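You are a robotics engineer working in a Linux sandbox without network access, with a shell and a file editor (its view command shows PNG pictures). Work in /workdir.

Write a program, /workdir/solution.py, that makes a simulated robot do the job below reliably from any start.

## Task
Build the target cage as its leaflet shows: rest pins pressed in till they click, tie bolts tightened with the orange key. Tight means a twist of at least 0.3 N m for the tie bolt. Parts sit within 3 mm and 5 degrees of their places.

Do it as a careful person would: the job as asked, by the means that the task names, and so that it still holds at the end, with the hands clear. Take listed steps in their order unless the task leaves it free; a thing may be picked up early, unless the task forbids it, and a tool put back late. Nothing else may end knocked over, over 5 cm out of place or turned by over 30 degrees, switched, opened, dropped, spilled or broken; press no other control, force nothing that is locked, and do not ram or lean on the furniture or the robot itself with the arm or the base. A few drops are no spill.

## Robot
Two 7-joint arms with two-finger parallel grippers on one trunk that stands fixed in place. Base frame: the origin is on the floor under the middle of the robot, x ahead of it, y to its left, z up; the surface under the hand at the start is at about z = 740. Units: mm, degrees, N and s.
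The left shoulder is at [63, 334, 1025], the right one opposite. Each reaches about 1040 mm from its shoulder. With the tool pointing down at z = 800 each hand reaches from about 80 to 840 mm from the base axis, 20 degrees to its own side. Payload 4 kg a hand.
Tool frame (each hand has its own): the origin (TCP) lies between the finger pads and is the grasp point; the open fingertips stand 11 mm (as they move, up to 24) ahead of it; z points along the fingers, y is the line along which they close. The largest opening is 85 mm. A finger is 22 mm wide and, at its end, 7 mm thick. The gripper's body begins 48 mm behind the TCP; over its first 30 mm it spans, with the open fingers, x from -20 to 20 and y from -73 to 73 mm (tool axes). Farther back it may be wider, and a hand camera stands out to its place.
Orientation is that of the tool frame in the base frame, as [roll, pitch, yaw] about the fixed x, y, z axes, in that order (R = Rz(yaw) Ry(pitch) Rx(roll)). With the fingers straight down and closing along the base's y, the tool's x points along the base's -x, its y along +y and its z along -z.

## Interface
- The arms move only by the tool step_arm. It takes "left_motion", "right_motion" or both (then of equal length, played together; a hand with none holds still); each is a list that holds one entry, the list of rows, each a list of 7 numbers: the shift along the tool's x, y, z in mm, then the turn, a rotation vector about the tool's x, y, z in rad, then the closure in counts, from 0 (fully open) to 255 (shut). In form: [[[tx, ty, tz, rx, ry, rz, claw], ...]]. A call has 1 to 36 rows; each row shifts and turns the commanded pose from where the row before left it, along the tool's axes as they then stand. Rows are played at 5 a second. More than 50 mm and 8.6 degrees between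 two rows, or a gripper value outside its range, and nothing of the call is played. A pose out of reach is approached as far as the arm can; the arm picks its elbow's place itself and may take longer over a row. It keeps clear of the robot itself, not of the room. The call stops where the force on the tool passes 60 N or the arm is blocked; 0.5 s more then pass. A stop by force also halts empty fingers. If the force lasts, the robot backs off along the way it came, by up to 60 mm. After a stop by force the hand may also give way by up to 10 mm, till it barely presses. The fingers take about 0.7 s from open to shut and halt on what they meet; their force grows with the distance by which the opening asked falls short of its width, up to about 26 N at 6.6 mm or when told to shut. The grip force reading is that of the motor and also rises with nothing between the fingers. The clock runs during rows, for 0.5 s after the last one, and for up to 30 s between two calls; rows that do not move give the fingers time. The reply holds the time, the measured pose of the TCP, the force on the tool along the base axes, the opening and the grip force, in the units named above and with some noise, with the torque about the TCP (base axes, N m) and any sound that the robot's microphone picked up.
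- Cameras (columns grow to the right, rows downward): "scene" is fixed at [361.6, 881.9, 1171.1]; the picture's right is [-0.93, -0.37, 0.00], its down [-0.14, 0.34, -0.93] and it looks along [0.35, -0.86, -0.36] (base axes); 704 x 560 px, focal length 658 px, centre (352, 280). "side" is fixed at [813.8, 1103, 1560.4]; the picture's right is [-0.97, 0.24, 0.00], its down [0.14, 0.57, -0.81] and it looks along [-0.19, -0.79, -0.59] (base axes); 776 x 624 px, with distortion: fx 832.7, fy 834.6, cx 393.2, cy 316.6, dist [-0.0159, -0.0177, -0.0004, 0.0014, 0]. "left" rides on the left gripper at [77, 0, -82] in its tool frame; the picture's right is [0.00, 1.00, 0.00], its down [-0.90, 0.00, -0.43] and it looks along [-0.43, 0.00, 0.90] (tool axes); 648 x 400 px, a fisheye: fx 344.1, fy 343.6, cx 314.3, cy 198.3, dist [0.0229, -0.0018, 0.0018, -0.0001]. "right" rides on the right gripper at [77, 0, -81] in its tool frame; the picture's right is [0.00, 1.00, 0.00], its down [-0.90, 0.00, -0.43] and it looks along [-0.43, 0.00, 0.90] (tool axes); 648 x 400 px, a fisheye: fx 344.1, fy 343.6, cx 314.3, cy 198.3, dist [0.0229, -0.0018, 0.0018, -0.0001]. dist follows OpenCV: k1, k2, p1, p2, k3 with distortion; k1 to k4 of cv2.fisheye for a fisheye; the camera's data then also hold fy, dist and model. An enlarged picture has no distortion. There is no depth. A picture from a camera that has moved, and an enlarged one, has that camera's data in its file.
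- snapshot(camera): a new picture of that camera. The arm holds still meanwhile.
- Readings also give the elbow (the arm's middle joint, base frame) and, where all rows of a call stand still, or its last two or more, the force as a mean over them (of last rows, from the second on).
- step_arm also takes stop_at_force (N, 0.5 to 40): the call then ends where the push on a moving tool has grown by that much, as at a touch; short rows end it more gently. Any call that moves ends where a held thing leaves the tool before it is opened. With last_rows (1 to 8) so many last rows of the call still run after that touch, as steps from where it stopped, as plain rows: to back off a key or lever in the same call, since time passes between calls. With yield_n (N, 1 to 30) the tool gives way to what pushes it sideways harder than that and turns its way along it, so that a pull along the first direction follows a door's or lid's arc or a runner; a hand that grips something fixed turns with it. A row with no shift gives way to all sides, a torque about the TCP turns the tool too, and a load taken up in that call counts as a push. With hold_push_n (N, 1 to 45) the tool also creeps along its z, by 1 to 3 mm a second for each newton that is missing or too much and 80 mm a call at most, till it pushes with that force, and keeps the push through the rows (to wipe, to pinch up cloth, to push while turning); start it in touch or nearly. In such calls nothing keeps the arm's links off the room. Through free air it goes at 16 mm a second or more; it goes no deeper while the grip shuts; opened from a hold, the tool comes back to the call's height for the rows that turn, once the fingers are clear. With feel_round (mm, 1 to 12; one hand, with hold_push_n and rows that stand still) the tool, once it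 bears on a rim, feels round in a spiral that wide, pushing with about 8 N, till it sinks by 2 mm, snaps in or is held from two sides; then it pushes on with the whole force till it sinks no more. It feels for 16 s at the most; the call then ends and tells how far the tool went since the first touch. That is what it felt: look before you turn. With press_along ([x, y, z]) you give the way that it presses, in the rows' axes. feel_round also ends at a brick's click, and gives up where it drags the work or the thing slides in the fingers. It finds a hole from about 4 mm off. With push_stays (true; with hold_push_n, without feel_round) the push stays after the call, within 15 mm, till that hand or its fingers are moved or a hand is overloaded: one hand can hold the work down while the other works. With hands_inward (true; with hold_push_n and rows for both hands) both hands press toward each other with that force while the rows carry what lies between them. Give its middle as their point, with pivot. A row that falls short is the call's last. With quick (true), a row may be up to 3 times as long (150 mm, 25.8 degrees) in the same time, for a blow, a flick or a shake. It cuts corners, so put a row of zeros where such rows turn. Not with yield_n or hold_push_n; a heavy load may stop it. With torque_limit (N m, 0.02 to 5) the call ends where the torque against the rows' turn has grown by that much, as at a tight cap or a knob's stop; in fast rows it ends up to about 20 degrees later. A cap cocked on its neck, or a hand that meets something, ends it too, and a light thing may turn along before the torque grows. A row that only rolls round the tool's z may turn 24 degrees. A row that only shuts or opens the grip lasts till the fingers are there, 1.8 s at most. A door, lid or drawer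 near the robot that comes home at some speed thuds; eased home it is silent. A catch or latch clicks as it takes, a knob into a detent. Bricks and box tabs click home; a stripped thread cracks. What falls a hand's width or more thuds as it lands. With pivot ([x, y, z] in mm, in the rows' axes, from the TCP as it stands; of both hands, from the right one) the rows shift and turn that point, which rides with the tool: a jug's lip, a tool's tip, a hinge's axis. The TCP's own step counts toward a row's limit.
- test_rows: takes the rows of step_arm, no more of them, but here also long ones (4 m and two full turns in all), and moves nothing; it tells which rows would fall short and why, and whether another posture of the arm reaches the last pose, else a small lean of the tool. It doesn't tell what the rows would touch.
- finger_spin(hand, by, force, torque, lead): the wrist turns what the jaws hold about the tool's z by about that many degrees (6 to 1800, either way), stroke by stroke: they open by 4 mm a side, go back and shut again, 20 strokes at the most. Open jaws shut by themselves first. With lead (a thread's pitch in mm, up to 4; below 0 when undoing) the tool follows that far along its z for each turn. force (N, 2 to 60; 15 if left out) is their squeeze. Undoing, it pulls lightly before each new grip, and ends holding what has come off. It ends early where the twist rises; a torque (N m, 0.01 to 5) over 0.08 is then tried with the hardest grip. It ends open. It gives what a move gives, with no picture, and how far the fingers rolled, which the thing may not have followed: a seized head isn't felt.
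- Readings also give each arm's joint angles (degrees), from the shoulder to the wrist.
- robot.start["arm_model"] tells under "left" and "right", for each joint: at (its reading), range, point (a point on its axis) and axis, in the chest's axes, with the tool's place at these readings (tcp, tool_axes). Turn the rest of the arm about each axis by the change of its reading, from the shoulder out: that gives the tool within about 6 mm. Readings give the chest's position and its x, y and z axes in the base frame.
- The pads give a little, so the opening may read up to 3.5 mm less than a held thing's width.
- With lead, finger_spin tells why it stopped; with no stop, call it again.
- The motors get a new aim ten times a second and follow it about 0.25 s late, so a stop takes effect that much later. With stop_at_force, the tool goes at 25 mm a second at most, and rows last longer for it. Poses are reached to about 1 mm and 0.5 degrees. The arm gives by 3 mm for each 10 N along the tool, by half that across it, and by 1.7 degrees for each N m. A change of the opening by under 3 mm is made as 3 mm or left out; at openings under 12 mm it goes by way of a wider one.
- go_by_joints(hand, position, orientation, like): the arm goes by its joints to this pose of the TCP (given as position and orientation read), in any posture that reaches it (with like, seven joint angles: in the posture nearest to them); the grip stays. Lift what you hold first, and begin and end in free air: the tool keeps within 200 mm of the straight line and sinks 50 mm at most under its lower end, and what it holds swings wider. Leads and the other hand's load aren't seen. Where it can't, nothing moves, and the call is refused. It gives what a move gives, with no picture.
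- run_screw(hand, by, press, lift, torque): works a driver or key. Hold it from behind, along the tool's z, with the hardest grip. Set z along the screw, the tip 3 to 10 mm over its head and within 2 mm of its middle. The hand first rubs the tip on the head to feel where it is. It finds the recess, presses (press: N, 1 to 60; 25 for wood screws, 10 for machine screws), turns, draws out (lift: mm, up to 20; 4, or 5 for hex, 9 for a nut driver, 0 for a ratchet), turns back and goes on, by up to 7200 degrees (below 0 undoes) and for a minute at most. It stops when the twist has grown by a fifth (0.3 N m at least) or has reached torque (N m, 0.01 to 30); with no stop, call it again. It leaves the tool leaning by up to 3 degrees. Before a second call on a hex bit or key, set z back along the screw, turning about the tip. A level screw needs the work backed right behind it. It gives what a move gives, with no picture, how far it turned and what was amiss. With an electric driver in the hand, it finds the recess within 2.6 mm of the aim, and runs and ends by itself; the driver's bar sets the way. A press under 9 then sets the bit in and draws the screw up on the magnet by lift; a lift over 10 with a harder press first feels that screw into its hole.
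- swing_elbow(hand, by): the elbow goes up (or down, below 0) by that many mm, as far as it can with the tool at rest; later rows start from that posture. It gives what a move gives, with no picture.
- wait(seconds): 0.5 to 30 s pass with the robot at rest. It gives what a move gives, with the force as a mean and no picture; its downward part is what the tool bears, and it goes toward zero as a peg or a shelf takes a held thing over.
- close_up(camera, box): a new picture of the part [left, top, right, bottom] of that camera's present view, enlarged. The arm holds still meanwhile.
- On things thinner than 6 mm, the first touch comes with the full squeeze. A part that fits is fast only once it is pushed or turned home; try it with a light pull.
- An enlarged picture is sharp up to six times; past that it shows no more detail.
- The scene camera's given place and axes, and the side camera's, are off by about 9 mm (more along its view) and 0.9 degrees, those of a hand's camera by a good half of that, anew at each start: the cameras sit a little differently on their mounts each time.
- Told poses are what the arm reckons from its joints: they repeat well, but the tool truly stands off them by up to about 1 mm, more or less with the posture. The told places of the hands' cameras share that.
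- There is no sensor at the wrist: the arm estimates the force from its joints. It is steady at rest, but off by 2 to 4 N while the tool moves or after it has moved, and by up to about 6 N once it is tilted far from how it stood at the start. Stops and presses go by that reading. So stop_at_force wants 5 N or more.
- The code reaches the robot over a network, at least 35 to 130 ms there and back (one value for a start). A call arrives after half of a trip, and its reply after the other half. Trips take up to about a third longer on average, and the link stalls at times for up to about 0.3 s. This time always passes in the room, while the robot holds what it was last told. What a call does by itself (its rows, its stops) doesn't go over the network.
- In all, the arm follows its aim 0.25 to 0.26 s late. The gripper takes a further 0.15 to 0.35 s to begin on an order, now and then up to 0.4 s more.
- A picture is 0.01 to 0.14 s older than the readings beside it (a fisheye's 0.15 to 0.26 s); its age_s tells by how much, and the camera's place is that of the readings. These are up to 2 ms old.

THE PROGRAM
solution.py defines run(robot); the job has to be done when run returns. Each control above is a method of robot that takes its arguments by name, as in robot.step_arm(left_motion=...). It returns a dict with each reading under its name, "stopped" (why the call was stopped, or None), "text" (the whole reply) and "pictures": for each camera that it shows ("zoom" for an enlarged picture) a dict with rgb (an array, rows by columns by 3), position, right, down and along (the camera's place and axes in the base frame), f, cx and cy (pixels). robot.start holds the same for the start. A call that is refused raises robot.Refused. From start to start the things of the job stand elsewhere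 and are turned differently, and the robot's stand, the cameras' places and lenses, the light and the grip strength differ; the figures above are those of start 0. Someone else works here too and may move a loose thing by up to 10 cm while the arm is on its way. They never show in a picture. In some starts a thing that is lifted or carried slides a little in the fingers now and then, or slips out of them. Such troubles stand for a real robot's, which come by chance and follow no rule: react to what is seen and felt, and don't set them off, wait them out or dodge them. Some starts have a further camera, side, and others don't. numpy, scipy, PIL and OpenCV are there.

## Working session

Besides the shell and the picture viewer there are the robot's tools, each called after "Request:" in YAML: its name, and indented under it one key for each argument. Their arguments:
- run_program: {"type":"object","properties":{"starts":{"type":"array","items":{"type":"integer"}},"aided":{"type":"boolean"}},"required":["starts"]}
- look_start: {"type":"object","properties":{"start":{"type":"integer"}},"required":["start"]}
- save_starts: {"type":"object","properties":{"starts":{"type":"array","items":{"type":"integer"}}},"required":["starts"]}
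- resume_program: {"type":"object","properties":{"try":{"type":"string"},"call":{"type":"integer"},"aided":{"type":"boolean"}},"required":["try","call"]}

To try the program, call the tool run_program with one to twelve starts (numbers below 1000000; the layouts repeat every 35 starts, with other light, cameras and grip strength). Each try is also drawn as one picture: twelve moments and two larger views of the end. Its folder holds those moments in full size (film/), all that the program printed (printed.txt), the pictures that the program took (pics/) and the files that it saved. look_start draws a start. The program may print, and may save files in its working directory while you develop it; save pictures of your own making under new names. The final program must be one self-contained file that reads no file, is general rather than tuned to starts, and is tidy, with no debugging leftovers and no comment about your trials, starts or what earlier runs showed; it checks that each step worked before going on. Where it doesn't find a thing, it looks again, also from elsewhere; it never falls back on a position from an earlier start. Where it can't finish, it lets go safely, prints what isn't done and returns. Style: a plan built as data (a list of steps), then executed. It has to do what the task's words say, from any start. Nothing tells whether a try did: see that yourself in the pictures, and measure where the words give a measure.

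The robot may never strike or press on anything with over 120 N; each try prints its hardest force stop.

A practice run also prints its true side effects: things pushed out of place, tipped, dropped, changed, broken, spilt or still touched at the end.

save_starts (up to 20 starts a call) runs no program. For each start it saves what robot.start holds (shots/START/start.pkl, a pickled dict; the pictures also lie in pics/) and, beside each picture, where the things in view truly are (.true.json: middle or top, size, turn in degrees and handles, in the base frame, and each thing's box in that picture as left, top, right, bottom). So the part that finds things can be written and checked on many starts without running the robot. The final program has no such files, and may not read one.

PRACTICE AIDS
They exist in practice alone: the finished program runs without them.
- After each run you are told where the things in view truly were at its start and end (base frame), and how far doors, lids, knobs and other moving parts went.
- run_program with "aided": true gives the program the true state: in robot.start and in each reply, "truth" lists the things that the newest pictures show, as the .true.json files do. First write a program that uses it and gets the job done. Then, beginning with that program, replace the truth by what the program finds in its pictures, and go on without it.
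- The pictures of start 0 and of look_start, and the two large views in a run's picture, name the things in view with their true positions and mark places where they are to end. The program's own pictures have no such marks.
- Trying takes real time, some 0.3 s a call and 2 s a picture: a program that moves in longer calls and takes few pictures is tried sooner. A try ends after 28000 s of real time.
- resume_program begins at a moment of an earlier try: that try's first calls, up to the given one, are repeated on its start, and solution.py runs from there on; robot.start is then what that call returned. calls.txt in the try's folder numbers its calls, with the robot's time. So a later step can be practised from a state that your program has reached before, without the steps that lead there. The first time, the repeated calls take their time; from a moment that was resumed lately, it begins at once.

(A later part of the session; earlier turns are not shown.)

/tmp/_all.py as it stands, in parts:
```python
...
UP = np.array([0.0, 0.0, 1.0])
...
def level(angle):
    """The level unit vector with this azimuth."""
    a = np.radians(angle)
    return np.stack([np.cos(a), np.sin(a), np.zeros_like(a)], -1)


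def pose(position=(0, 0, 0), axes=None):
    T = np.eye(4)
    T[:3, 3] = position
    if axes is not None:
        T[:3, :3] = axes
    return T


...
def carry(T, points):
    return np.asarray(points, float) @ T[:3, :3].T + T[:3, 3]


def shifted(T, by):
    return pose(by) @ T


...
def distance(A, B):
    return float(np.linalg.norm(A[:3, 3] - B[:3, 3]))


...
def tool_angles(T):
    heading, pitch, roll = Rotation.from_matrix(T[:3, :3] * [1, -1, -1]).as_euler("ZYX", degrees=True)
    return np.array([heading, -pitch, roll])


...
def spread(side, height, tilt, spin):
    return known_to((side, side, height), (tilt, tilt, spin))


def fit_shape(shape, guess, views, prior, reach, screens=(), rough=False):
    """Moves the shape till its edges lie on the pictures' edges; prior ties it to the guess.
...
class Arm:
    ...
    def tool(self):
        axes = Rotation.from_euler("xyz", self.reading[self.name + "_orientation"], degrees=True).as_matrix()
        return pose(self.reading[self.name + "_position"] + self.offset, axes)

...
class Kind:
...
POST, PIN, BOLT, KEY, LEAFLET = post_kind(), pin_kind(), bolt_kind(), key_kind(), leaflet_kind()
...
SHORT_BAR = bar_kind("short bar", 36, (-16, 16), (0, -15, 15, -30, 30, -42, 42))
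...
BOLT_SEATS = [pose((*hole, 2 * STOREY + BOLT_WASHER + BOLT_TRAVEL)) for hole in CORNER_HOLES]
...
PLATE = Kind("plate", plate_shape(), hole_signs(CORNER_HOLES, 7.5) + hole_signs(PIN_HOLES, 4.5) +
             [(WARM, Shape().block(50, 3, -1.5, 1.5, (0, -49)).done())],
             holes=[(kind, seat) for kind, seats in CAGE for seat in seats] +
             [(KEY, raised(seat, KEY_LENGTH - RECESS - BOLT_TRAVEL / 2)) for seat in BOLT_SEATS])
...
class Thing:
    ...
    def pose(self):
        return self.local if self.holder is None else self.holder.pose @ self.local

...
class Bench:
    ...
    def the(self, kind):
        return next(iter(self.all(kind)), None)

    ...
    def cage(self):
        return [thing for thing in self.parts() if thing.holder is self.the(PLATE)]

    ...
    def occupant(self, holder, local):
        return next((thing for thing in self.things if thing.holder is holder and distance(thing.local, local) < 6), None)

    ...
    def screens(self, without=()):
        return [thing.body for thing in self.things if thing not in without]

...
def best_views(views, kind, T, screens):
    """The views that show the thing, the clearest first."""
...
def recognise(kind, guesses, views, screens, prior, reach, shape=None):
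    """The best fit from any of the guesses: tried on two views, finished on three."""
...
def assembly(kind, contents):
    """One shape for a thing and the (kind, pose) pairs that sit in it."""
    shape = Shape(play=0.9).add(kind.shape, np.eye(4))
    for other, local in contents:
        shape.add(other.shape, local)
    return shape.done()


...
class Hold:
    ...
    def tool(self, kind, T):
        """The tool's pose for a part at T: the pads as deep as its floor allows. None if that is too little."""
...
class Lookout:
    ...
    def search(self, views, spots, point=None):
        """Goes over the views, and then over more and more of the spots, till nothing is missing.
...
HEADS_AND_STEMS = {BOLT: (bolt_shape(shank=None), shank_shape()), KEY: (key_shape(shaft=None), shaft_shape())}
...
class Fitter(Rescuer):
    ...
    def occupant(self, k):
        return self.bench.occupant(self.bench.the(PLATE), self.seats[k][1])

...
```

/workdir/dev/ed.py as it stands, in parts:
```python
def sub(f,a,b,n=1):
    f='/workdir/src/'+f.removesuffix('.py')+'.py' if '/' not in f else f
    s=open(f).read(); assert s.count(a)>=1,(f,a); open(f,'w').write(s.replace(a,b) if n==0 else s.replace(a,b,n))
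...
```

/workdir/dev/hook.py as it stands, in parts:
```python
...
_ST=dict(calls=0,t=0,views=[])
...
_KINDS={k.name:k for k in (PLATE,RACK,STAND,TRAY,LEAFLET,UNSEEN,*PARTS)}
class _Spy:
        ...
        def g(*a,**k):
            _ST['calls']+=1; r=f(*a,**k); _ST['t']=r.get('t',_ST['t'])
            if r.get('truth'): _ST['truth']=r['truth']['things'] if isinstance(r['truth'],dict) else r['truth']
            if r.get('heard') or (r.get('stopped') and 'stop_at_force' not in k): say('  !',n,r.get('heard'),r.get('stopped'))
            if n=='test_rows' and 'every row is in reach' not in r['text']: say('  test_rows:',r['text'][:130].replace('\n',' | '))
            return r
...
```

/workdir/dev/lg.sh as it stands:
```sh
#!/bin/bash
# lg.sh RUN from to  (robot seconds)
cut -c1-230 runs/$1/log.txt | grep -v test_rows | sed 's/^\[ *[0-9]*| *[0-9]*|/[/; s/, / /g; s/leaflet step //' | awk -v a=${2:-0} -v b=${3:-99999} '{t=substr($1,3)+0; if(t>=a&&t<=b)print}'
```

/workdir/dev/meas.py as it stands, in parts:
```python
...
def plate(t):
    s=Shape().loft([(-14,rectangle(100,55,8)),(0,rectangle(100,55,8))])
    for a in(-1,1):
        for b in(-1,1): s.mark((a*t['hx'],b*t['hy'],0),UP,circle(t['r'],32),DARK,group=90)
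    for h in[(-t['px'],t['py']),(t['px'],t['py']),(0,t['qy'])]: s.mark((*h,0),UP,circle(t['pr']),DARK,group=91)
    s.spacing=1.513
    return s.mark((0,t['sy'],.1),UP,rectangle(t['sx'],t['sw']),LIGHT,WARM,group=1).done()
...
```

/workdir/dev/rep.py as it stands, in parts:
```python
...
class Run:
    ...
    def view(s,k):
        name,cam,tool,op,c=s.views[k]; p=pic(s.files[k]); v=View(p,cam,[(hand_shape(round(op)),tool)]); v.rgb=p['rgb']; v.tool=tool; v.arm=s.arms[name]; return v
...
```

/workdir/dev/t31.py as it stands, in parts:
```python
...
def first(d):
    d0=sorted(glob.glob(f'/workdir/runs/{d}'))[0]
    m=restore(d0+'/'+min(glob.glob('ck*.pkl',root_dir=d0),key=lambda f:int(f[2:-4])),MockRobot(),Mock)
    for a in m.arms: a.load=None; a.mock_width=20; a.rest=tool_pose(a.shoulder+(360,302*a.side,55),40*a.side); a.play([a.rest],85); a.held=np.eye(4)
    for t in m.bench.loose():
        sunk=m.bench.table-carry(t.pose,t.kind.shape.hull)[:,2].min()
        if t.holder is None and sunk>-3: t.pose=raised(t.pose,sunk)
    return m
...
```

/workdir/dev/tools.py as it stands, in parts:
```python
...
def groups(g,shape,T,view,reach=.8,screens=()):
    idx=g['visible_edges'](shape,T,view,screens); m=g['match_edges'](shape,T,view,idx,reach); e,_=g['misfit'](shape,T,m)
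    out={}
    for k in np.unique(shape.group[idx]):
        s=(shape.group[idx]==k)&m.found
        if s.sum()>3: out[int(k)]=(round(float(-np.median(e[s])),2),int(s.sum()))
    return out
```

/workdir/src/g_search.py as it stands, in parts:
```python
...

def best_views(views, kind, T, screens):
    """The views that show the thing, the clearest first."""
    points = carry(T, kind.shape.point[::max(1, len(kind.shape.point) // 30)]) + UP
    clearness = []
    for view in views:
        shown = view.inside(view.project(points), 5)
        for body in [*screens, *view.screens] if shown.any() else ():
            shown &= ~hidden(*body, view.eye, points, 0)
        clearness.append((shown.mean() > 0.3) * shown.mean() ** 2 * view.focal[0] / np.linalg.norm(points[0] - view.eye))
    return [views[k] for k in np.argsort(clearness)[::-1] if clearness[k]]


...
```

```bash
cd /workdir; dev/lg.sh 025_start22 1010 1130 | cut -c1-200; dev/lg.sh 025_start49 468 520 | cut -c1-250
```

```text
[t1038|c577|v140]   ! run_screw None the twist has grown
[t1038|c577|v140] screw t: 1038.2 | left_position: [423.3 635.8 1081.4] | left_orientation: [179.9 0.0 39.8] | left_force: [-1.0 0.8 -1.8] | left_torque: [0.02 -0.24 0.0] | left_grip_width: 34.1 | lef
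[t1041|c579|v140] roll -0.07 0.0 [0.8 1.7 1.0] [-0.0 -0.2] -32.0  
[t1042|c580|v140] roll 0.45 0.0 [0.3 1.7 1.4] [-0.0 0.3] -33.4  
[t1042|c581|v140] roll 0.33 0.0 [-1.0 2.1 2.6] [-0.0 -0.1] -35.6  
[t1043|c582|v140] roll 0.53 0.0 [-0.7 2.0 1.7] [-0.0 -0.1] -37.5  
[t1044|c583|v140] roll 0.58 0.0 [1.5 2.2 -0.5] [-0.0 -0.1] -39.3  
[t1050|c586|v141] tip 1.0 78 0.66 1.0 29
[t1050|c586|v141] load key 1.0 78 [0.27 -0.02 -0.41 -0.0 -0.0 0.0]
[t1050|c587|v142] holder plate 0.53 761 1405 [-0.03 0.07 0.11] -88.47 0.05 | err [-0.5 -1.0 -0.8] -88.0 0
[t1057|c590|v143] tip 1.0 78 0.93 1.0 41
[t1057|c590|v143] load key 0.98 84 [0.03 -0.03 0.0 -0.12 -0.09 0.06]
[t1057|c591|v144] holder plate 0.55 805 1453 [-0.35 0.27 0.09] -88.51 0.03 | err [-0.9 -0.8 -0.8] -88.0 0
[t1065|c594|v145] tip 1.0 79 0.8 1.0 35
[t1065|c594|v145] load key 1.0 79 [0.01 0.11 -0.0 0.07 -0.05 -0.02]
[t1065|c595|v146] holder plate 0.54 741 1364 [-0.02 0.39 0.1] -88.51 0.04 | err [-0.5 -0.7 -0.8] -88.0 0
[t1068|c596|v146] TROUBLE the key does not come out of the bolt 
[t1068|c596|v146] STEP take stock after a surprise
[t1073|c599|v147] tip 0.99 81 0.96 1.0 27
[t1073|c599|v147] load key 0.99 81 [-0.54 -0.07 4.42 0.03 -0.49 0.08]
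[t1073|c600|v148] holder rack 0.99 435 445 [0.42 -0.59 0.08] -1.22 0.02
[t1079|c602|v148] lower 26.0 0.87 0.87 [-0.5 0.46] [-0.5 0.6 1.9] 
[t1083|c607|v150] holder rack 0.93 326 363 [0.4 0.25 0.1] -1.31 0.03
[t1083|c607|v150] inspect key 1.0 116 [-0.64 0.26 0.48 -0.86 -0.06 0.16]
[t1112|c624|v154] review 4 False {}
[t1112|c624|v154] STEP tighten a tie bolt (3 of 4)
[t1115|c628|v155] take key right 0.0 1.0 116 [-0.82 -0.47 0.11 -0.1 0.04 -0.08]
[t1121|c631|v155] grip 15.5 [-0.21 -0.36 -0.55]
[t1123|c632|v155] STEP tighten a tie bolt (3 of 4)
[t1126|c635|v156] tip 0.75 58 0.84 0.83 49
[t1126|c635|v156] load key 0.91 78 [0.24 -0.28 -1.01 -0.56 -0.26 0.0]
[t1126|c636|v157] holder plate 0.69 779 1150 [-0.92 -0.21 -0.01] -88.42 0.03 | err [0.4 -1.0 -1.0] -88.0 0
[t1126|c636|v157] bolt 0.58 61 [0.06 -0.17 0.03] tip [0.53 0.55 89.5] 0.56
[t470|c326|v79] holder plate 0.91 836 966 [0.19 -0.02 0.1] -93.8 0.04 | err [-0.9 -0.5 -0.5] -94.0 0
[t470|c326|v79] inspect post 0.92 178 [-0.13 -0.46 0.54 -0.08 -0.12 -0.16] | err [0.1 -0.5 0.6] -94.0 0
[t470|c326|v79] STEP stand an upper post (2 of 4)
[t474|c330|v80] take post left 15.0 0.97 187 [-1.22 -0.66 -0.57 -0.0 -0.0 4.81] | err [-0.8 -0.1 -1.1] 130.0 0
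[t478|c332|v80] TROUBLE something is in the way of the fingers 
[t478|c332|v80] STEP take stock after a surprise
[t508|c350|v83] unwind left [69.1 42.9 126.4 108.3 137.6 -93.8 -120.5] [390.02 332.48 1069.18]
```

```bash
cd /workdir; sed -n 328,336p runs/025_start49/calls.txt | cut -c1-400; grep -n "c33[0-9]|" runs/025_start49/log.txt | cut -c1-250; dev/lg.sh 025_start49 508 560 | cut -c1-200; cat > dev/t84.py <<'E'
from rep import *
r=Run('025_start49','ck332.pkl')
for a in r.L.arms:
    print(a.name,a.aim[:3,3].round(1),a.tool[:3,3].round(1),tool_angles(a.tool).round(1),a.reading['text'] if a is r.L.active else '')
print([(a.name,T[:3,3].round(1),tool_angles(T).round(1)) for a,T in r.L.bad_takes])
E
cd dev; python t84.py; cd ..;  dev/lg.sh 025_start31 300 520 | grep -v "holder\|load" | cut -c1-150
```

```text
328 470.3 s test_rows
329 474.1 s step_arm
330 474.1 s close_up
331 475.6 s step_arm
332 478.3 s step_arm
333 479.7 s step_arm
334 480.9 s test_rows
335 484.2 s step_arm
336 484.4 s test_rows
117:[ 834|  45|t474|c330|v80] take post left 15.0 0.97 187 [-1.22, -0.66, -0.57, -0.0, -0.0, 4.81] | err [-0.8, -0.1, -1.1] 130.0 0
118:[ 838|  45|t478|c332|v80] TROUBLE something is in the way of the fingers 
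119:[ 838|  45|t478|c332|v80] STEP take stock after a surprise
[t508|c350|v83] unwind left [69.1 42.9 126.4 108.3 137.6 -93.8 -120.5] [390.02 332.48 1069.18]
[t527|c354|v84] tray 0.28 72 [556.1 494.0 739.95]
[t527|c354|v84] review 4 False {}
[t527|c354|v84] STEP stand an upper post (2 of 4)
[t531|c358|v85] take post left 15.0 0.96 166 [-1.17 0.23 -0.55 0.0 0.0 2.12] | err [-0.7 -0.4 -1.1] 176.0 0
[t536|c361|v85] grip 22.0 [-0.01 0.84 0.55]
[t541|c365|v86] load post 0.86 124 [0.15 -0.04 -0.09 -0.23 -0.11 -0.05] | err [-1.0 0.3 -0.7] 146.0 0
[t541|c366|v87] holder plate 0.92 736 832 [-1.44 -0.32 0.02] -93.84 0.04 | err [-1.2 -0.3 -0.6] -94.0 0
[t545|c368|v87] lower 7.0 0.27 0.27 [0.06 -0.5] [-3.2 0.6 4.1] 
[t548|c373|v89] holder plate 0.93 846 949 [0.07 0.17 -0.04] -93.95 0.09 | err [-1.1 -0.2 -0.6] -94.0 0
[t548|c373|v89] inspect post 0.89 154 [-0.08 -0.4 0.63 -0.03 0.07 0.5] | err [-0.9 0.1 0.5] 147.0 0
[t548|c373|v89] STEP stand an upper post (3 of 4)
[t552|c377|v90] take post left 0.0 0.93 194 [-0.1 -0.13 0.01 -0.0 0.0 0.27] | err [-0.9 -0.2 -1.1] 130.0 0
[t558|c380|v90] grip 22.0 [-0.08 0.16 0.2]
right [ 422.7 -636.1 1079.8] [ 422.1 -636.  1080.1] [-39.9  -0.   -0.1] 
left [415.2 328.7 791.6] [414.1 330.4 804.4] [69.5 14.8  0.3] t: 478.3
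left_position: [414.7, 330.4, 805.2]
left_orientation: [-179.7, -14.8, 69.5]
left_force: [-1.7, 0.1, 0.4]
left_torque: [0.13, -0.34, 0.07]
left_grip_width: 34.4
left_finger_force: 0.0
left_joint angles: [51.3, 106.6, 130.3, 127.4, 100.5, -117.0, -175.8]
left_elbow: [323.1, 26.1, 900.1]
left hand out of reach, approached as far as the arm can: row 11 (row 11: joint 6, 7 at its end (1 is at the shoulder); short by 5.0 mm and 0.0 degrees)
right_position: [421.8, -635.2, 1080.3]
right_orientation: [179.9, 0.0, -39.9]
right_force: [0.1, 1.4, 0.7]
right_torque: [-0.3, 0.08, 0.06]
right_grip_width: 85.1
right_finger_force: 0.1
right_joint angles: [-69.9, 30.9, -53.7, 70.7, 24.5, 89.8, -19.5]
right_elbow: [125.0, -532.0, 1388.0]
left joints allow a turn about the tool's z of: [350.0, 0.0]
chest position: [0.0, -0.0, 1024.7]
chest axes: [[1.0, 0.0, 0.0], [0.0, 1.0, 0.0], [0.0, 0.0, 1.0]]
[('left', array([415.1, 328.8, 791.6]), array([69.7, 15. ,  0. ]))]
[t300|c187|v45] inspect post 1.0 96 [-0.01 -0.04 0.5 -0.34 -0.66 -0.02] | err [0.3 0.5 1.6] 44.0 0
[t300|c187|v45] STEP stand a lower post (2 of 4)
[t306|c191|v46] take post left 15.0 0.93 181 [-0.92 -0.65 0.2 0.0 0.0 -2.07] | err [-0.3 -0.0 0.2] 161.0 0
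[t312|c194|v46] grip 21.8 [0.08 -0.28 0.65]
[t314|c197|v46]   ! step_arm None stopped in row 4 (left hand): the held thing left the tool; the commanded pose is now the measured one
[t314|c197|v46] TROUBLE the post has slipped out of the fingers 
[t314|c197|v46] STEP take stock after a surprise
[t333|c211|v50] review 4 False {'post': 1}
[t333|c211|v50] review 4 True {}
[t333|c211|v50] STEP stand a lower post (2 of 4)
[t351|c215|v51] take post left 10.0 0.89 186 [-0.87 0.49 0.42 -0.14 0.13 -0.3] | err [-0.3 -0.2 1.3] -90.0 0
[t357|c218|v51] grip 21.8 [0.86 0.12 -0.03]
[t366|c225|v53] lower 7.0 0.58 0.58 [0.58 0.5] [1.1 0.1 2.0] 
[t369|c230|v55] inspect post 0.98 197 [0.51 0.28 0.76 -0.07 -0.01 0.02] | err [0.3 -0.1 2.0] -76.0 0
[t369|c230|v55] STEP stand a lower post (3 of 4)
[t375|c234|v56] take post left -10.0 0.73 119 [-0.31 -1.02 0.56 -0.75 0.02 0.31] | err [-0.1 -1.0 0.9] -175.0 64
[t382|c237|v56] grip 25.2 [-0.16 0.94 -0.16]
[t395|c244|v58] lower 7.0 9.85 9.85 [0.05 -0.06] [-0.2 0.9 1.9] 
[t401|c250|v60] lower 7.0 9.57 9.57 [-0.3 0.15] [-0.2 1.1 1.5] 
[t407|c256|v62] lower 7.0 10.07 10.07 [0.71 -0.07] [-0.6 0.6 3.7] 
[t414|c262|v64] lower 7.0 8.42 8.42 [-0.87 -0.51] [-0.1 1.5 2.0] 
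[t420|c268|v66] lower 7.0 10.54 10.54 [0.86 -0.02] [0.2 0.6 3.1] 
[t426|c274|v68] lower 7.0 10.01 10.01 [0.49 0.92] [-0.5 1.3 2.1] 
[t433|c280|v70] lower 7.0 10.63 10.63 [-0.58 0.26] [0.1 0.0 4.9] 
[t439|c286|v72] lower 7.0 9.08 9.08 [0.28 0.34] [-0.1 -0.2 2.1] 
[t446|c292|v74] lower 7.0 9.81 9.81 [-1.41 -0.46] [-0.9 0.6 3.0] 
[t452|c298|v76] lower 7.0 10.93 10.93 [-0.01 0.37] [-0.7 1.2 3.5] 
[t454|c299|v76] TROUBLE the post does not go into its place 
[t454|c299|v76] STEP take stock after a surprise
[t465|c306|v78] push 4.39 [0.3 0.0 -0.05 0.09] [-1.7 0.5 18.4] 
[t466|c307|v78] push 4.39 [0.3 -0.1 -0.05 0.09] [-1.1 1.3 24.1] 
[t467|c308|v78] lower 7.0 4.49 4.39 [0.73 0.32] [0.7 -0.6 5.5] 
[t473|c314|v80] lower 7.0 4.55 4.55 [0.12 0.75] [0.3 -0.2 6.0] 
[t480|c320|v82] lower 7.0 4.7 4.7 [0.64 0.08] [1.0 -0.4 6.5] 
[t487|c326|v84] lower 7.0 4.64 4.64 [0.26 -0.21] [-0.2 -0.3 5.9] 
[t494|c332|v86] lower 7.0 4.68 4.68 [-0.09 0.13] [1.0 0.5 5.3] 
[t501|c338|v88] lower 7.0 4.63 4.63 [0.2 0.1] [1.5 -0.4 6.0] 
[t507|c344|v90] lower 7.0 4.85 4.85 [-0.17 -0.44] [1.1 0.8 5.3] 
[t514|c350|v92] lower 7.0 11.76 11.76 [0.44 -0.08] [-0.1 -0.5 6.3] 
[t520|c356|v94] lower 7.0 4.67 4.67 [-0.64 -0.61] [-1.0 -0.1 6.3] 
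```

```bash
cd /workdir; cat > dev/t85.py <<'E'
import glob,re,collections
N=collections.Counter(); S=[]
for f in sorted(glob.glob('runs/0[12]*_start*/log.txt')):
    take=None; n=collections.Counter(); out=[]
    for l in open(f):
        t=re.search(r'\|t(\d+)\|c(\d+)',l)
        if not t: continue
        t,c=int(t.group(1)),int(t.group(2))
        m=re.search(r'\] take (\D+?) (left|right) (\S+)',l)
        if m: take=m.groups()
        m=re.search(r'\] grip (\S+) (.*)',l)
        if m and take: g=(t,c,m.group(1),m.group(2)); n[take[0]]+=1
        if re.search('TROUBLE.*(slipped|left the)',l) and take: out.append((take,g[2],g[3],'dt',t-g[0],'dc',c-g[1]))
    N+=n
    if out:
        print(f[5:-8],sum(n.values()))
        for o in out: print('    ',*o)
print(N)
E
python dev/t85.py
```

```text
021_start33 20
     ('short bar', 'left', '10.0') 23.9 [0.39, -0.32, 0.13] dt 3 dc 3
     ('tie bolt', 'left', '25.0') 13.2 [-0.61, 0.07, -0.22] dt 1 dc 1
021_start7 23
     ('post', 'right', '10.0') 22.0 [-0.52, -1.38, 0.22] dt 3 dc 3
023_start36 24
     ('rest pin', 'left', '25.0') 14.3 [-0.2, -0.36, 0.44] dt 5 dc 3
     ('post', 'left', '25.0') 22.1 [0.37, 0.56, -0.16] dt 3 dc 3
     ('post', 'right', '15.0') 22.1 [-0.15, -0.52, -1.02] dt 3 dc 3
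023_start37 21
     ('post', 'left', '-30.0') 25.1 [-0.16, 0.45, 0.1] dt 5 dc 3
023_start38 22
     ('post', 'left', '25.0') 25.2 [0.55, -0.05, -0.6] dt 5 dc 3
023_start59 19
     ('tie bolt', 'left', '25.0') 11.3 [0.47, 0.15, -0.92] dt 49 dc 21
024_start11 24
     ('long bar', 'right', '20.0') 23.9 [0.58, 0.36, -0.1] dt 3 dc 3
     ('post', 'right', '15.0') 22.1 [-0.27, 0.2, 0.09] dt 3 dc 3
     ('tie bolt', 'right', '15.0') 12.8 [-0.45, 0.86, 0.18] dt 1 dc 1
024_start13 23
     ('post', 'left', '25.0') 21.8 [-0.58, 0.42, 0.55] dt 4 dc 3
     ('post', 'left', '15.0') 21.8 [0.66, 0.06, 0.08] dt 2 dc 3
024_start14 25
     ('post', 'left', '10.0') 21.8 [-0.45, -0.01, 0.03] dt 3 dc 3
     ('short bar', 'left', '20.0') 24.1 [-0.27, -0.09, -0.41] dt 3 dc 3
024_start21 15
     ('rest pin', 'left', '25.0') 14.5 [0.45, -0.21, -0.24] dt 4 dc 3
     ('post', 'left', '15.0') 21.9 [0.61, 0.23, -0.12] dt 3 dc 3
024_start22 27
     ('rest pin', 'left', '25.0') 14.3 [0.4, 0.04, -0.04] dt 58 dc 51
     ('tie bolt', 'right', '-25.0') 7.8 [-0.51, 0.21, 0.15] dt 2 dc 3
024_start23 23
     ('long bar', 'right', '15.0') 24.0 [-0.72, -0.56, 0.4] dt 3 dc 3
     ('post', 'right', '20.0') 21.9 [-0.24, 0.83, -0.46] dt 4 dc 3
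024_start8 25
     ('post', 'left', '10.0') 22.0 [-0.17, 0.12, -0.58] dt 3 dc 3
     ('post', 'left', '-30.0') 25.1 [0.26, -0.4, -0.17] dt 3 dc 3
     ('short bar', 'right', '15.0') 23.9 [0.1, 0.34, -0.02] dt 3 dc 3
025_start11 20
     ('tie bolt', 'right', '25.0') 12.4 [-0.12, 0.03, -0.42] dt 2 dc 1
025_start30 28
     ('rest pin', 'right', '10.0') 14.4 [-0.43, 0.26, 0.57] dt 5 dc 3
     ('post', 'right', '10.0') 22.0 [-0.31, -0.23, 0.53] dt 4 dc 3
     ('short bar', 'left', '20.0') 23.9 [-1.05, -0.01, 0.3] dt 2 dc 3
     ('tie bolt', 'right', '25.0') 11.6 [-0.18, 0.27, 0.98] dt 2 dc 1
025_start31 32
     ('post', 'left', '15.0') 21.8 [0.08, -0.28, 0.65] dt 2 dc 3
     ('tie bolt', 'right', '25.0') 11.1 [0.05, -0.57, 1.02] dt 2 dc 1
     ('tie bolt', 'right', '15.0') 13.3 [0.63, -0.51, -0.62] dt 3 dc 3
     ('tie bolt', 'right', '-30.0') 8.1 [-0.63, -0.53, -0.21] dt 3 dc 3
     ('tie bolt', 'right', '-30.0') 8.1 [0.43, 0.75, 0.39] dt 3 dc 3
Counter({'post': 329, 'rest pin': 170, 'tie bolt': 132, 'long bar': 116, 'short bar': 97, 'key': 29})
```

```bash
cd /workdir/dev; cat > t86.py <<'E'
from rep import *
from rep import _ST
import re,sys
for name in sys.argv[1:]:
    d=glob.glob(f'/workdir/runs/{name}')[0]
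    L=open(d+'/log.txt').read().split('\n')
    last=None; n=0
    for l in L:
        m=re.search(r'\|c(\d+)\|v(\d+)\] STEP',l)
        if m: last=m.group(1)
        m=re.search(r'\|v(\d+)\] review 4 False',l)
        if m:
            k=int(m.group(1)); r=Run(name,f'ck{last}.pkl'); b=r.b
            if sum(t.kind is SHORT_BAR for t in b.cage())<2: continue
            n+=1
            if n>3: break
            views=[r.view(j) for j in range(k-3,k+1)]; plate=b.the(PLATE); out=[]
            for seat in BOLT_SEATS:
                o=b.occupant(plate,seat)
                fit=recognise(BOLT,[plate.pose@(o.local if o else seat)],views,b.screens([o]),spread(2,1.5,2,15),3.0)
                out.append('%s %.2f/%.2f/%.2f n%d'%('FULL ' if o else 'empty',fit.merit,fit.support,fit.mark_support,fit.count))
            print(name,k,' | '.join(out))
E
python t86.py 025_start10 025_start11 025_start22 025_start30 025_start31 024_start22 024_start11 023_start59
```

```text
025_start10 164 FULL  0.00/0.00/0.00 n0 | empty 0.00/0.00/0.00 n0 | empty 0.00/0.00/0.00 n0 | empty 0.00/0.00/0.00 n0
025_start10 188 FULL  0.00/0.00/0.00 n0 | empty 0.00/0.00/0.00 n0 | empty 0.00/0.00/0.00 n0 | empty 0.00/0.00/0.00 n0
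025_start10 212 FULL  0.00/0.00/0.00 n0 | empty 0.00/0.00/0.00 n0 | empty 0.00/0.00/0.00 n0 | empty 0.00/0.00/0.00 n0
025_start11 129 empty 0.00/0.00/0.00 n0 | FULL  0.00/0.00/0.00 n0 | FULL  0.00/0.00/0.00 n0 | FULL  0.00/0.00/0.00 n0
025_start11 134 empty 0.00/0.00/0.00 n0 | FULL  0.00/0.00/0.00 n0 | FULL  0.00/0.00/0.00 n0 | FULL  0.00/0.00/0.00 n0
025_start11 139 empty 0.00/0.00/0.00 n0 | FULL  0.00/0.00/0.00 n0 | FULL  0.00/0.00/0.00 n0 | FULL  0.00/0.00/0.00 n0
025_start22 154 FULL  0.00/0.00/0.00 n0 | FULL  0.00/0.00/0.00 n0 | FULL  0.00/0.00/0.00 n0 | FULL  0.00/0.00/0.00 n0
025_start30 136 empty 0.00/0.00/0.00 n0 | empty 0.00/0.00/0.00 n0 | empty 0.00/0.00/0.00 n0 | empty 0.00/0.00/0.00 n0
025_start30 159 FULL  0.00/0.00/0.00 n0 | empty 0.00/0.00/0.00 n0 | FULL  0.00/0.00/0.00 n0 | FULL  0.00/0.00/0.00 n0
025_start31 161 empty 0.00/0.00/0.00 n0 | empty 0.00/0.00/0.00 n0 | FULL  0.00/0.00/0.00 n0 | empty 0.00/0.00/0.00 n0
025_start31 171 empty 0.00/0.00/0.00 n0 | empty 0.00/0.00/0.00 n0 | FULL  0.00/0.00/0.00 n0 | FULL  0.00/0.00/0.00 n0
025_start31 180 empty 0.00/0.00/0.00 n0 | FULL  0.00/0.00/0.00 n0 | FULL  0.00/0.00/0.00 n0 | FULL  0.00/0.00/0.00 n0
024_start22 179 empty 0.00/0.00/0.00 n0 | empty 0.00/0.00/0.00 n0 | FULL  0.00/0.00/0.00 n0 | FULL  0.00/0.00/0.00 n0
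024_start22 187 empty 0.00/0.00/0.00 n0 | empty 0.00/0.00/0.00 n0 | FULL  0.00/0.00/0.00 n0 | FULL  0.00/0.00/0.00 n0
024_start22 243 FULL  0.00/0.00/0.00 n0 | FULL  0.00/0.00/0.00 n0 | FULL  0.00/0.00/0.00 n0 | FULL  0.00/0.00/0.00 n0
024_start11 198 empty 0.00/0.00/0.00 n0 | empty 0.00/0.00/0.00 n0 | FULL  0.00/0.00/0.00 n0 | FULL  0.00/0.00/0.00 n0
023_start59 138 empty 0.00/0.00/0.00 n0 | empty 0.00/0.00/0.00 n0 | empty 0.00/0.00/0.00 n0 | empty 0.00/0.00/0.00 n0
```

```bash
cd /workdir/dev; cat > p.py <<'E'
from ed import *
sub('g_search','''def best_views(views, kind, T, screens):
    """The views that show the thing, the clearest first."""
    points = carry(T, kind.shape.point[::max(1, len(kind.shape.point) // 30)]) + UP''','''def best_views(views, shape, T, screens):
    """The views that show the shape, the clearest first."""
    points = carry(T, shape.point[::max(1, len(shape.point) // 30)]) + UP''')
E
cat ed.py; grep -n "best_views\|recognise(" ../src/*.py | cut -c1-170; grep -ln "best_views\|recognise(" *.py
```

```text
def sub(f,a,b,n=1):
    f='/workdir/src/'+f.removesuffix('.py')+'.py' if '/' not in f else f
    s=open(f).read(); assert s.count(a)>=1,(f,a); open(f,'w').write(s.replace(a,b) if n==0 else s.replace(a,b,n))
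def cut(f,a,b,new):
    f='/workdir/src/'+f.removesuffix('.py')+'.py' if '/' not in f else f
    s=open(f).read(); i=s.index(a); j=s.index(b,i) if b else len(s); open(f,'w').write(s[:i]+new+s[j:])
../src/g_search.py:24:def best_views(views, kind, T, screens):
../src/g_search.py:36:def recognise(kind, guesses, views, screens, prior, reach, shape=None):
../src/g_search.py:38:    views, shape = best_views(views, kind, guesses[0], screens)[:3], shape or kind.shape
../src/g_search.py:50:    clear = best_views(views, kind, guess, screens)[:4]
../src/g_search.py:56:        return recognise(kind, [T @ double for double in kind.doubles], clear, screens, spread(3, 3, 5, 10), 3.0)
../src/g_search.py:92:        fit = recognise(kind, guesses, views, screens, prior, 6.0, assembly(kind, contents))
../src/g_search.py:101:    fits = [recognise(TRAY, [guess], views, bench.screens(), spread(8, 0.3, 0.1, 3), 8.0) for guess in guesses]
../src/g_search.py:151:            fit = recognise(kind, guesses, views, bench.screens(), spread(2, 1.5, 2, 15), 3.0)
../src/g_search.py:188:    if len(best_views(views, kind, thing.pose, screens)) < min(2, len(views)):
../src/g_search.py:190:    fit = recognise(kind, [thing.pose], views, screens, spread(3, 1, 0.2, 2), 4.0, assembly(kind, contents))
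../src/g_search.py:215:        if not covered and len(best_views(views, thing.kind, thing.pose, screens)) > 1:
../src/g_search.py:216:            fit = recognise(thing.kind, [thing.pose], views, screens, spread(2, 1.5, 2, 8), 3.0)
p.py
t23.py
t24.py
t38.py
t7.py
t8.py
t81.py
t86.py
```

```bash
cd /workdir/dev; python - <<'E'
s=open('t86.py').read()
s=s.replace("fit=recognise(BOLT,","fit=recognise(HEAD,").replace("for name in sys.argv","HEAD=Kind('head',HEADS_AND_STEMS[BOLT][0])\nfor name in sys.argv")
open('t86.py','w').write(s)
E
python t86.py 025_start10 025_start11 025_start22 025_start30 025_start31 024_start22 024_start11 023_start59; sed -n 1,110p ../src/b_shapes.py
```

```text
025_start10 164 FULL  0.41/0.50/0.21 n105 | empty 0.27/0.27/0.26 n56 | empty 0.30/0.27/0.37 n45 | empty 0.50/0.56/0.36 n178
025_start10 188 FULL  0.45/0.50/0.35 n103 | empty 0.25/0.27/0.21 n56 | empty 0.27/0.30/0.22 n54 | empty 0.57/0.59/0.53 n185
025_start10 212 FULL  0.41/0.48/0.26 n100 | empty 0.27/0.29/0.25 n59 | empty 0.24/0.29/0.15 n50 | empty 0.51/0.56/0.41 n177
025_start11 129 empty 0.34/0.34/0.51 n34 | FULL  0.50/0.60/0.30 n119 | FULL  0.54/0.59/0.42 n186 | FULL  0.53/0.57/0.46 n56
025_start11 134 empty 0.20/0.20/0.19 n43 | FULL  0.51/0.61/0.31 n60 | FULL  0.47/0.50/0.41 n99 | FULL  0.55/0.62/0.40 n189
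025_start11 139 empty 0.00/0.00/0.00 n0 | FULL  0.54/0.59/0.43 n181 | FULL  0.30/0.32/0.25 n63 | FULL  0.09/0.30/0.14 n14
025_start22 154 FULL  0.00/0.00/0.00 n0 | FULL  0.26/0.29/0.21 n59 | FULL  0.70/0.66/0.78 n132 | FULL  0.00/0.00/0.00 n0
025_start30 136 empty 0.00/0.00/0.00 n0 | empty 0.27/0.23/0.35 n45 | empty 0.25/0.26/0.24 n54 | empty 0.00/0.00/0.00 n0
025_start30 159 FULL  0.44/0.53/0.25 n106 | empty 0.00/0.00/0.00 n0 | FULL  0.66/0.72/0.55 n72 | FULL  0.55/0.64/0.38 n176
025_start31 161 empty 0.00/0.00/0.00 n0 | empty 0.30/0.28/0.34 n55 | FULL  0.51/0.59/0.35 n172 | empty 0.00/0.00/0.00 n0
025_start31 171 empty 0.14/0.21/0.42 n20 | empty 0.22/0.21/0.24 n42 | FULL  0.38/0.43/0.30 n85 | FULL  0.66/0.68/0.64 n67
025_start31 180 empty 0.29/0.24/0.39 n49 | FULL  0.40/0.51/0.19 n101 | FULL  0.49/0.56/0.33 n112 | FULL  0.57/0.63/0.46 n62
024_start22 179 empty 0.32/0.31/0.35 n60 | empty 0.30/0.29/0.32 n58 | FULL  0.35/0.36/0.47 n35 | FULL  0.50/0.53/0.45 n90
024_start22 187 empty 0.27/0.26/0.29 n51 | empty 0.33/0.31/0.37 n60 | FULL  0.42/0.48/0.30 n48 | FULL  0.47/0.53/0.37 n105
024_start22 243 FULL  0.66/0.76/0.48 n211 | FULL  0.79/0.82/0.72 n82 | FULL  0.00/0.00/0.00 n0 | FULL  0.46/0.58/0.20 n112
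024_start11 198 empty 0.16/0.23/0.40 n23 | empty 0.14/0.18/0.11 n37 | FULL  0.49/0.57/0.34 n111 | FULL  0.58/0.63/0.47 n124
023_start59 138 empty 0.20/0.23/0.14 n44 | empty 0.23/0.19/0.35 n38 | empty 0.24/0.20/0.32 n40 | empty 0.00/0.00/0.00 n0
# ---------------------------------------------------------------- shapes of the things

GREY, WARM = 0, 1
DARK, LIGHT, EITHER = 1, -1, 0


def circle(radius, sides=24):
    return radius * level(np.arange(sides) * 360.0 / sides)[:, :2]


def rectangle(half_x, half_y, corner=0.0):
    if not corner:
        return np.array([(half_x, half_y), (-half_x, half_y), (-half_x, -half_y), (half_x, -half_y)], float)
    centres = rectangle(half_x - corner, half_y - corner)
    return np.vstack([c + corner * level(90.0 * k + np.linspace(0, 90, 4))[:, :2] for k, c in enumerate(centres)])


class Shape:
    """Convex solids (they hide things and stand in the way) and the edges that a picture may show of them.

    An edge has a channel (GREY or WARM) and a tone: whether the thing is DARK or LIGHT in it beside what surrounds it.
    It is known by points at the given spacing, and the true edge may lie off them by the given play.
    It is of no use where the line of sight runs along it to within end_on degrees.
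    """

    def __init__(self, spacing=1.5, play=0.35, end_on=14.0):
        self.spacing, self.play, self.end_on = spacing, play, end_on
        self.solids, self.rings, self.rows = [], [], []

    def edge(self, a, b, face_1, face_2, outward, channel, tone, outline_only, group):
        count = max(1, round(np.linalg.norm(b - a) / self.spacing))
        for s in (np.arange(count) + 0.5) / count:
            self.rows.append(np.r_[a + s * (b - a), unit(b - a), face_1, face_2, outward, channel, tone, outline_only, group])

    def loft(self, sections, tone=None, channel=GREY, rims=(), centre=(0, 0), group=0):
        """A solid through the sections (z, outline); rims lists those whose edge shows even inside the outline."""
        rings = [np.c_[outline + centre, np.full(len(outline), z)] for z, outline in sections]
        self.solids.append(np.unique(np.round(ConvexHull(np.vstack(rings)).equations, 5), axis=0))
        self.rings.append(np.array(rings))
        if tone is None:
            return self
        sides = len(rings[0])
        faces = [np.tile(-UP, (sides, 1))]
        faces += [unit(np.cross(np.roll(a, -1, 0) - a, b - a)) for a, b in zip(rings, rings[1:])]
        faces += [np.tile(UP, (sides, 1))]
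        for i, ring in enumerate(rings):
            for k in range(sides):
                a, b = faces[i][k], faces[i + 1][k]
                self.edge(ring[k], ring[(k + 1) % sides], a, b, unit(a + b), channel, tone, i not in rims, group + 1 + i)
                if i + 1 < len(rings):
                    a, b = faces[i + 1][k - 1], faces[i + 1][k]
                    self.edge(ring[k], rings[i + 1][k], a, b, unit(a + b), channel, tone, True, group)
        return self

    def lathe(self, profile, tone=None, channel=GREY, rims=(), group=0):
        return self.loft([(z, circle(r)) for z, r in profile], tone, channel, rims, group=group)

    def block(self, half_x, half_y, low, high, centre=(0, 0)):
        return self.loft([(low, rectangle(half_x, half_y)), (high, rectangle(half_x, half_y))], centre=centre)

    def mark(self, centre, normal, outline, tone, channel=GREY, group=0):
        """A flat figure on a face: a hole, a dot, a stripe."""
        ring = carry(aligned(pose(centre), normal) if normal[2] > -0.99 else pose(centre) @ turn("x", 180),
                     np.c_[outline, np.zeros(len(outline))])
        for a, b in zip(ring, np.roll(ring, -1, 0)):
            self.edge(a, b, normal, normal, unit(np.cross(b - a, normal)), channel, tone, False, group)
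        return self

    def done(self):
        rows = np.array(self.rows).reshape(-1, 19)
        self.point, self.tangent, self.face_1, self.face_2, self.outward = (rows[:, k:k + 3] for k in range(0, 15, 3))
        self.channel, self.tone, self.outline_only, self.group = rows[:, 15:].T.astype(int)
        self.corners = [rings.reshape(-1, 3) for rings in self.rings]
        self.hull = np.vstack(self.corners)
        self.middles = np.array([corners.mean(0) for corners in self.corners])
        self.radii = np.array([np.linalg.norm(c - middle, axis=1).max() for c, middle in zip(self.corners, self.middles)])
        return self

    def add(self, other, T):
        """Takes in a finished shape at this pose."""
        for planes, rings in zip(other.solids, other.rings):
            self.solids.append(planes @ inverse(T))
            self.rings.append(carry(T, rings))
        vectors = [v @ T[:3, :3].T for v in (other.tangent, other.face_1, other.face_2, other.outward)]
        self.rows.extend(np.column_stack([carry(T, other.point), *vectors, other.channel, other.tone, other.outline_only,
                                          other.group]))
        return self

    @functools.lru_cache(None)
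    def skin(self, spacing):
        """Points all over the solids' surfaces, their corners among them."""
        points = []
        for rings in self.rings:
            rings = np.array([np.broadcast_to(rings[0].mean(0), rings[0].shape), *rings,
                              np.broadcast_to(rings[-1].mean(0), rings[0].shape)])
            for a, b in zip(rings, rings[1:]):
                for ring in np.linspace(a, b, 2 + int(np.linalg.norm(b - a, axis=1).max() / spacing)):
                    for p, q in zip(ring, np.roll(ring, -1, 0)):
                        points.append(np.linspace(p, q, 1 + int(np.linalg.norm(q - p) / spacing), endpoint=False))
        points = np.vstack(points)
        return np.vstack([self.hull, points[np.unique(np.round(points / spacing), axis=0, return_index=True)[1]]])


MARKS = 90
PLATE_THICKNESS, STAND_THICKNESS, RACK_THICKNESS = 14.0, 14.0, 30.0
CORNER_HOLES = [(-80.0, -36.0), (80.0, -36.0), (80.0, 36.0), (-80.0, 36.0)]
PIN_HOLES = [(-34.0, -12.0), (34.0, -12.0), (0.0, 16.0)]
STAND_HOLES = [(x, y) for x in (-87.0, -29.0, 29.0, 87.0) for y in (-29.0, 29.0)]
RACK_PINS = [(-70.0, -44.0), (-70.0, 0.0), (-70.0, 44.0)]
RACK_BOLTS = [(x, y) for x in (80.0, 140.0) for y in (-32.0, 32.0)]
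```

```bash
cd /workdir/dev; cat > t87.py <<'E'
from rep import *
from rep import _ST
import re,sys
res={True:[],False:[]}
for name in sys.argv[1:]:
    d=glob.glob(f'/workdir/runs/{name}')[0]
    L=open(d+'/log.txt').read().split('\n')
    for i,l in enumerate(L):
        m=re.search(r'\|c(\d+)\|v(\d+)\] inspect (tie bolt|short bar)',l)
        if m and 'STEP' in L[i+1]:
            k=int(m.group(2)); r=Run(name,f'ck{m.group(1)}.pkl'); b=r.b; plate=b.the(PLATE)
            for j in (k-1,k):
              v=r.view(j)
              for seat in BOLT_SEATS:
                o=b.occupant(plate,seat); T=plate.pose@seat
                if not any(t.kind is SHORT_BAR and abs(t.local[0,3]-seat[0,3])<5 for t in b.cage()): continue
                fit=fit_shape(BOLT.shape,T,[v],spread(1.2,2,3,8),3.5,b.screens([o]))
                if fit.shown>70: res[bool(o)].append((round(fit.merit,2),round(fit.support,2),round(fit.mark_support,2),round(distance(v.pose,T)),round(distance(fit.pose,T),1)))
for k,v in res.items():
    v=sorted(v); print(k,len(v),np.percentile([a[0] for a in v],[0,5,25,50,75,95,100])); print(v[:8] if k else v[-8:])
E
python t87.py 025_start10 025_start16 025_start22 025_start30 025_start40 025_start47 025_start49 025_start27 025_start29 025_start32
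```

```text
True 89 [0.38 0.55 0.67 0.72 0.78 0.84 0.87]
[(np.float64(0.38), np.float64(0.48), np.float64(0.17), 162, 0.3), (np.float64(0.45), np.float64(0.51), np.float64(0.34), 169, 0.2), (np.float64(0.49), np.float64(0.57), np.float64(0.33), 142, 0.6), (np.float64(0.53), np.float64(0.64), np.float64(0.31), 170, 0.5), (np.float64(0.54), np.float64(0.59), np.float64(0.45), 145, 0.3), (np.float64(0.56), np.float64(0.65), np.float64(0.4), 166, 0.6), (np.float64(0.57), np.float64(0.65), np.float64(0.42), 162, 0.9), (np.float64(0.58), np.float64(0.62), np.float64(0.51), 167, 0.3)]
False 73 [0.   0.03 0.04 0.07 0.1  0.14 0.17]
[(np.float64(0.13), np.float64(0.28), np.float64(0.0), 135, 0.1), (np.float64(0.13), np.float64(0.28), np.float64(0.0), 135, 0.1), (np.float64(0.14), np.float64(0.22), np.float64(0.31), 162, 0.5), (np.float64(0.14), np.float64(0.22), np.float64(0.32), 147, 0.9), (np.float64(0.14), np.float64(0.29), np.float64(0.0), 128, 0.2), (np.float64(0.15), np.float64(0.24), np.float64(0.26), 163, 0.7), (np.float64(0.16), np.float64(0.31), np.float64(0.0), 138, 0.3), (np.float64(0.17), np.float64(0.27), np.float64(0.29), 163, 0.7)]
```

```bash
cd /workdir; cat > dev/t88.py <<'E'
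import glob,re,collections,numpy as np
C=collections.defaultdict(list)
for f in sorted(glob.glob('runs/02[3-5]_start*/log.txt')):
    for l in open(f):
        m=re.search(r'\|v(\d+)\] (inspect|holder|load) (\D+?) (\d\.\d+) (\d+)',l) or re.search(r'\|v(\d+)\] (take) (\D+?) (?:left|right) \S+ (\d\.\d+) (\d+)',l)
        if m: C[m.group(2),m.group(3)].append((float(m.group(4)),int(m.group(5)),f[6:8]+'_'+f[14:-8]+':'+m.group(1)))
for k,v in sorted(C.items()):
    if k[0]=='load': continue
    v.sort(); print(k,len(v),'p5 %.2f p50 %.2f'%tuple(np.percentile([a[0] for a in v],[5,50])),' '.join('%.2f(%d)%s'%a for a in v[:14] if a[0]<.7))
E
python dev/t88.py; cd dev; cat > t89.py <<'E'
from rep import *
from rep import _ST,_KINDS
import sys
rng=np.random.default_rng(0)
for name in sys.argv[1:]:
    r=Run(name); F=[f for f in _ST['fits'] if f[1]=='holder' and f[2][0]=='plate']
    rows=[]
    for n,_,(nm,cont),T in F[8::6]:
        shape=assembly(PLATE,[(_KINDS[a],l) for a,l in cont if a!='rest pin'])
        views=[r.view(n-1),r.view(n)]
        def f(G):
            x=fit_shape(shape,G,views,spread(3,.7,.25,2),4.0); return x
        g=f(T); neg=[]
        for sh in [level(rng.uniform(0,360))*d for d in (7,12,20,40)]+[UP*8,UP*16]:
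            x=f(shifted(T,sh)); 
            neg.append('%.2f/%.2f'%(x.support,x.mark_support) if distance(x.pose,T)>2 else '   -     ')
        print(name,len(cont),'%.2f/%.2f n%d |'%(g.support,g.mark_support,g.count),*neg)
E
python t89.py 025_start22 025_start10 2>&1 | tail -32
```

```text
('holder', 'plate') 1669 p5 0.71 p50 0.89 0.00(0)23_35:55 0.00(0)23_35:57 0.00(0)23_36:133 0.00(0)23_36:135 0.00(0)23_59:49 0.00(0)24_11:105 0.00(0)24_11:107 0.00(0)24_26:46 0.00(0)24_8:43 0.00(0)25_11:46 0.00(0)25_11:48 0.00(0)25_11:50 0.00(0)25_30:63 0.00(0)25_30:65
('holder', 'post stand') 14 p5 0.00 p50 0.00 0.00(0)25_31:78 0.00(0)25_31:80 0.00(0)25_31:82 0.00(0)25_31:84 0.00(0)25_31:86 0.00(0)25_31:88 0.00(0)25_31:90 0.00(0)25_31:92 0.00(0)25_31:94 0.00(0)25_31:96 0.00(0)25_40:30 0.40(16)25_40:28
('holder', 'rack') 211 p5 0.77 p50 0.94 0.13(11)25_31:198 0.35(14)25_31:216 0.40(16)25_31:214 0.40(16)25_31:234 0.51(21)25_31:236 0.55(22)25_31:196 0.55(22)25_31:218
('inspect', 'key') 16 p5 0.87 p50 1.00 
('inspect', 'long bar') 65 p5 0.95 p50 0.98 
('inspect', 'post') 260 p5 0.80 p50 0.92 0.43(64)23_35:88
('inspect', 'rest pin') 97 p5 0.87 p50 0.99 0.29(49)24_4:71
('inspect', 'short bar') 80 p5 0.89 p50 0.95 
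('inspect', 'tie bolt') 111 p5 0.43 p50 0.76 0.00(2)25_10:276 0.09(19)23_36:214 0.13(38)25_31:218 0.17(32)23_37:155 0.25(76)25_31:185 0.36(94)25_31:198 0.51(57)25_10:160 0.57(62)25_10:155 0.60(65)23_37:121 0.62(67)24_8:127 0.64(69)24_26:125 0.65(69)23_68:108 0.65(69)25_49:114 0.66(70)23_38:133
('take', 'key') 28 p5 0.85 p50 1.00 0.01(11)24_13:186
('take', 'long bar') 100 p5 0.88 p50 0.99 0.00(4)24_8:61 0.23(102)24_11:123
('take', 'post') 279 p5 0.86 p50 0.94 
('take', 'rest pin') 105 p5 0.80 p50 0.90 
('take', 'short bar') 87 p5 0.89 p50 0.96 0.02(10)23_69:18
('take', 'tie bolt') 127 p5 0.82 p50 0.99 0.00(0)25_11:130 0.00(2)25_11:135 0.00(4)25_11:144
025_start22 4 0.50/0.25 n83 | 0.22/0.31 0.40/0.06 0.12/0.27 0.05/0.11 0.19/0.25 0.29/0.33
025_start22 7 0.88/0.71 n802 | 0.38/0.24 0.20/0.24 0.08/0.08 0.06/0.07 0.56/0.39 0.39/0.26
025_start22 10 0.87/0.86 n1080 | 0.25/0.23 0.20/0.17 0.15/0.08 0.08/0.05 0.44/0.33 0.35/0.10
025_start22 13 0.89/0.85 n1039 | 0.15/0.13 0.11/0.10 0.31/0.01 0.06/0.03 0.43/0.28 0.38/0.20
025_start22 16 0.78/0.89 n902 | 0.20/0.19 0.14/0.16 0.13/0.18 0.05/0.05 0.47/0.20 0.39/0.13
025_start22 19 0.80/0.69 n910 | 0.32/0.24 0.16/0.19 0.13/0.15 0.13/0.09 0.50/0.33 0.45/0.21
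025_start22 19 0.60/0.60 n1581 | 0.31/0.19 0.15/0.18 0.19/0.16 0.13/0.08 0.37/0.18 0.40/0.20
025_start22 19 0.67/0.68 n1151 | 0.31/0.20 0.10/0.13 0.12/0.11 0.13/0.17 0.53/0.34 0.41/0.23
025_start10 3 0.37/0.37 n76 | 0.22/0.22 0.03/0.03 0.07/0.07 0.05/0.05 0.32/0.32 0.23/0.23
025_start10 4 0.76/0.49 n222 | 0.13/0.07 0.19/0.15 0.03/0.05 0.23/0.45 0.43/0.19 0.39/0.19
025_start10 7 0.38/0.43 n518 | 0.11/0.14 0.18/0.04 0.06/0.10 0.04/0.02 0.25/0.31 0.27/0.23
025_start10 7 0.36/0.47 n494 | 0.13/0.10 0.12/0.08 0.12/0.11 0.00/0.00 0.25/0.28 0.19/0.22
025_start10 8 0.58/0.63 n597 | 0.18/0.14 0.11/0.10 0.04/0.01 0.08/0.05 0.28/0.21 0.22/0.20
025_start10 11 0.79/0.70 n690 | 0.48/0.07 0.18/0.06 0.11/0.12 0.06/0.09 0.36/0.21 0.35/0.09
025_start10 14 0.50/0.65 n913 | 0.30/0.07 0.05/0.06 0.07/0.04 0.06/0.10 0.26/0.23 0.26/0.12
025_start10 16 0.69/0.78 n362 | 0.39/0.20 0.21/0.12 0.09/0.19 0.13/0.09 0.50/0.35 0.30/0.17
025_start10 16 0.69/0.85 n312 | 0.09/0.14 0.08/0.06 0.28/0.10 0.01/0.04 0.50/0.47 0.30/0.15
025_start10 16 0.76/0.82 n416 | 0.11/0.04 0.07/0.08 0.11/0.06 0.02/0.04 0.42/0.19 0.34/0.15
025_start10 16 0.66/0.78 n325 | 0.31/0.10 0.24/0.07 0.07/0.04 0.05/0.00 0.48/0.30 0.29/0.11
```

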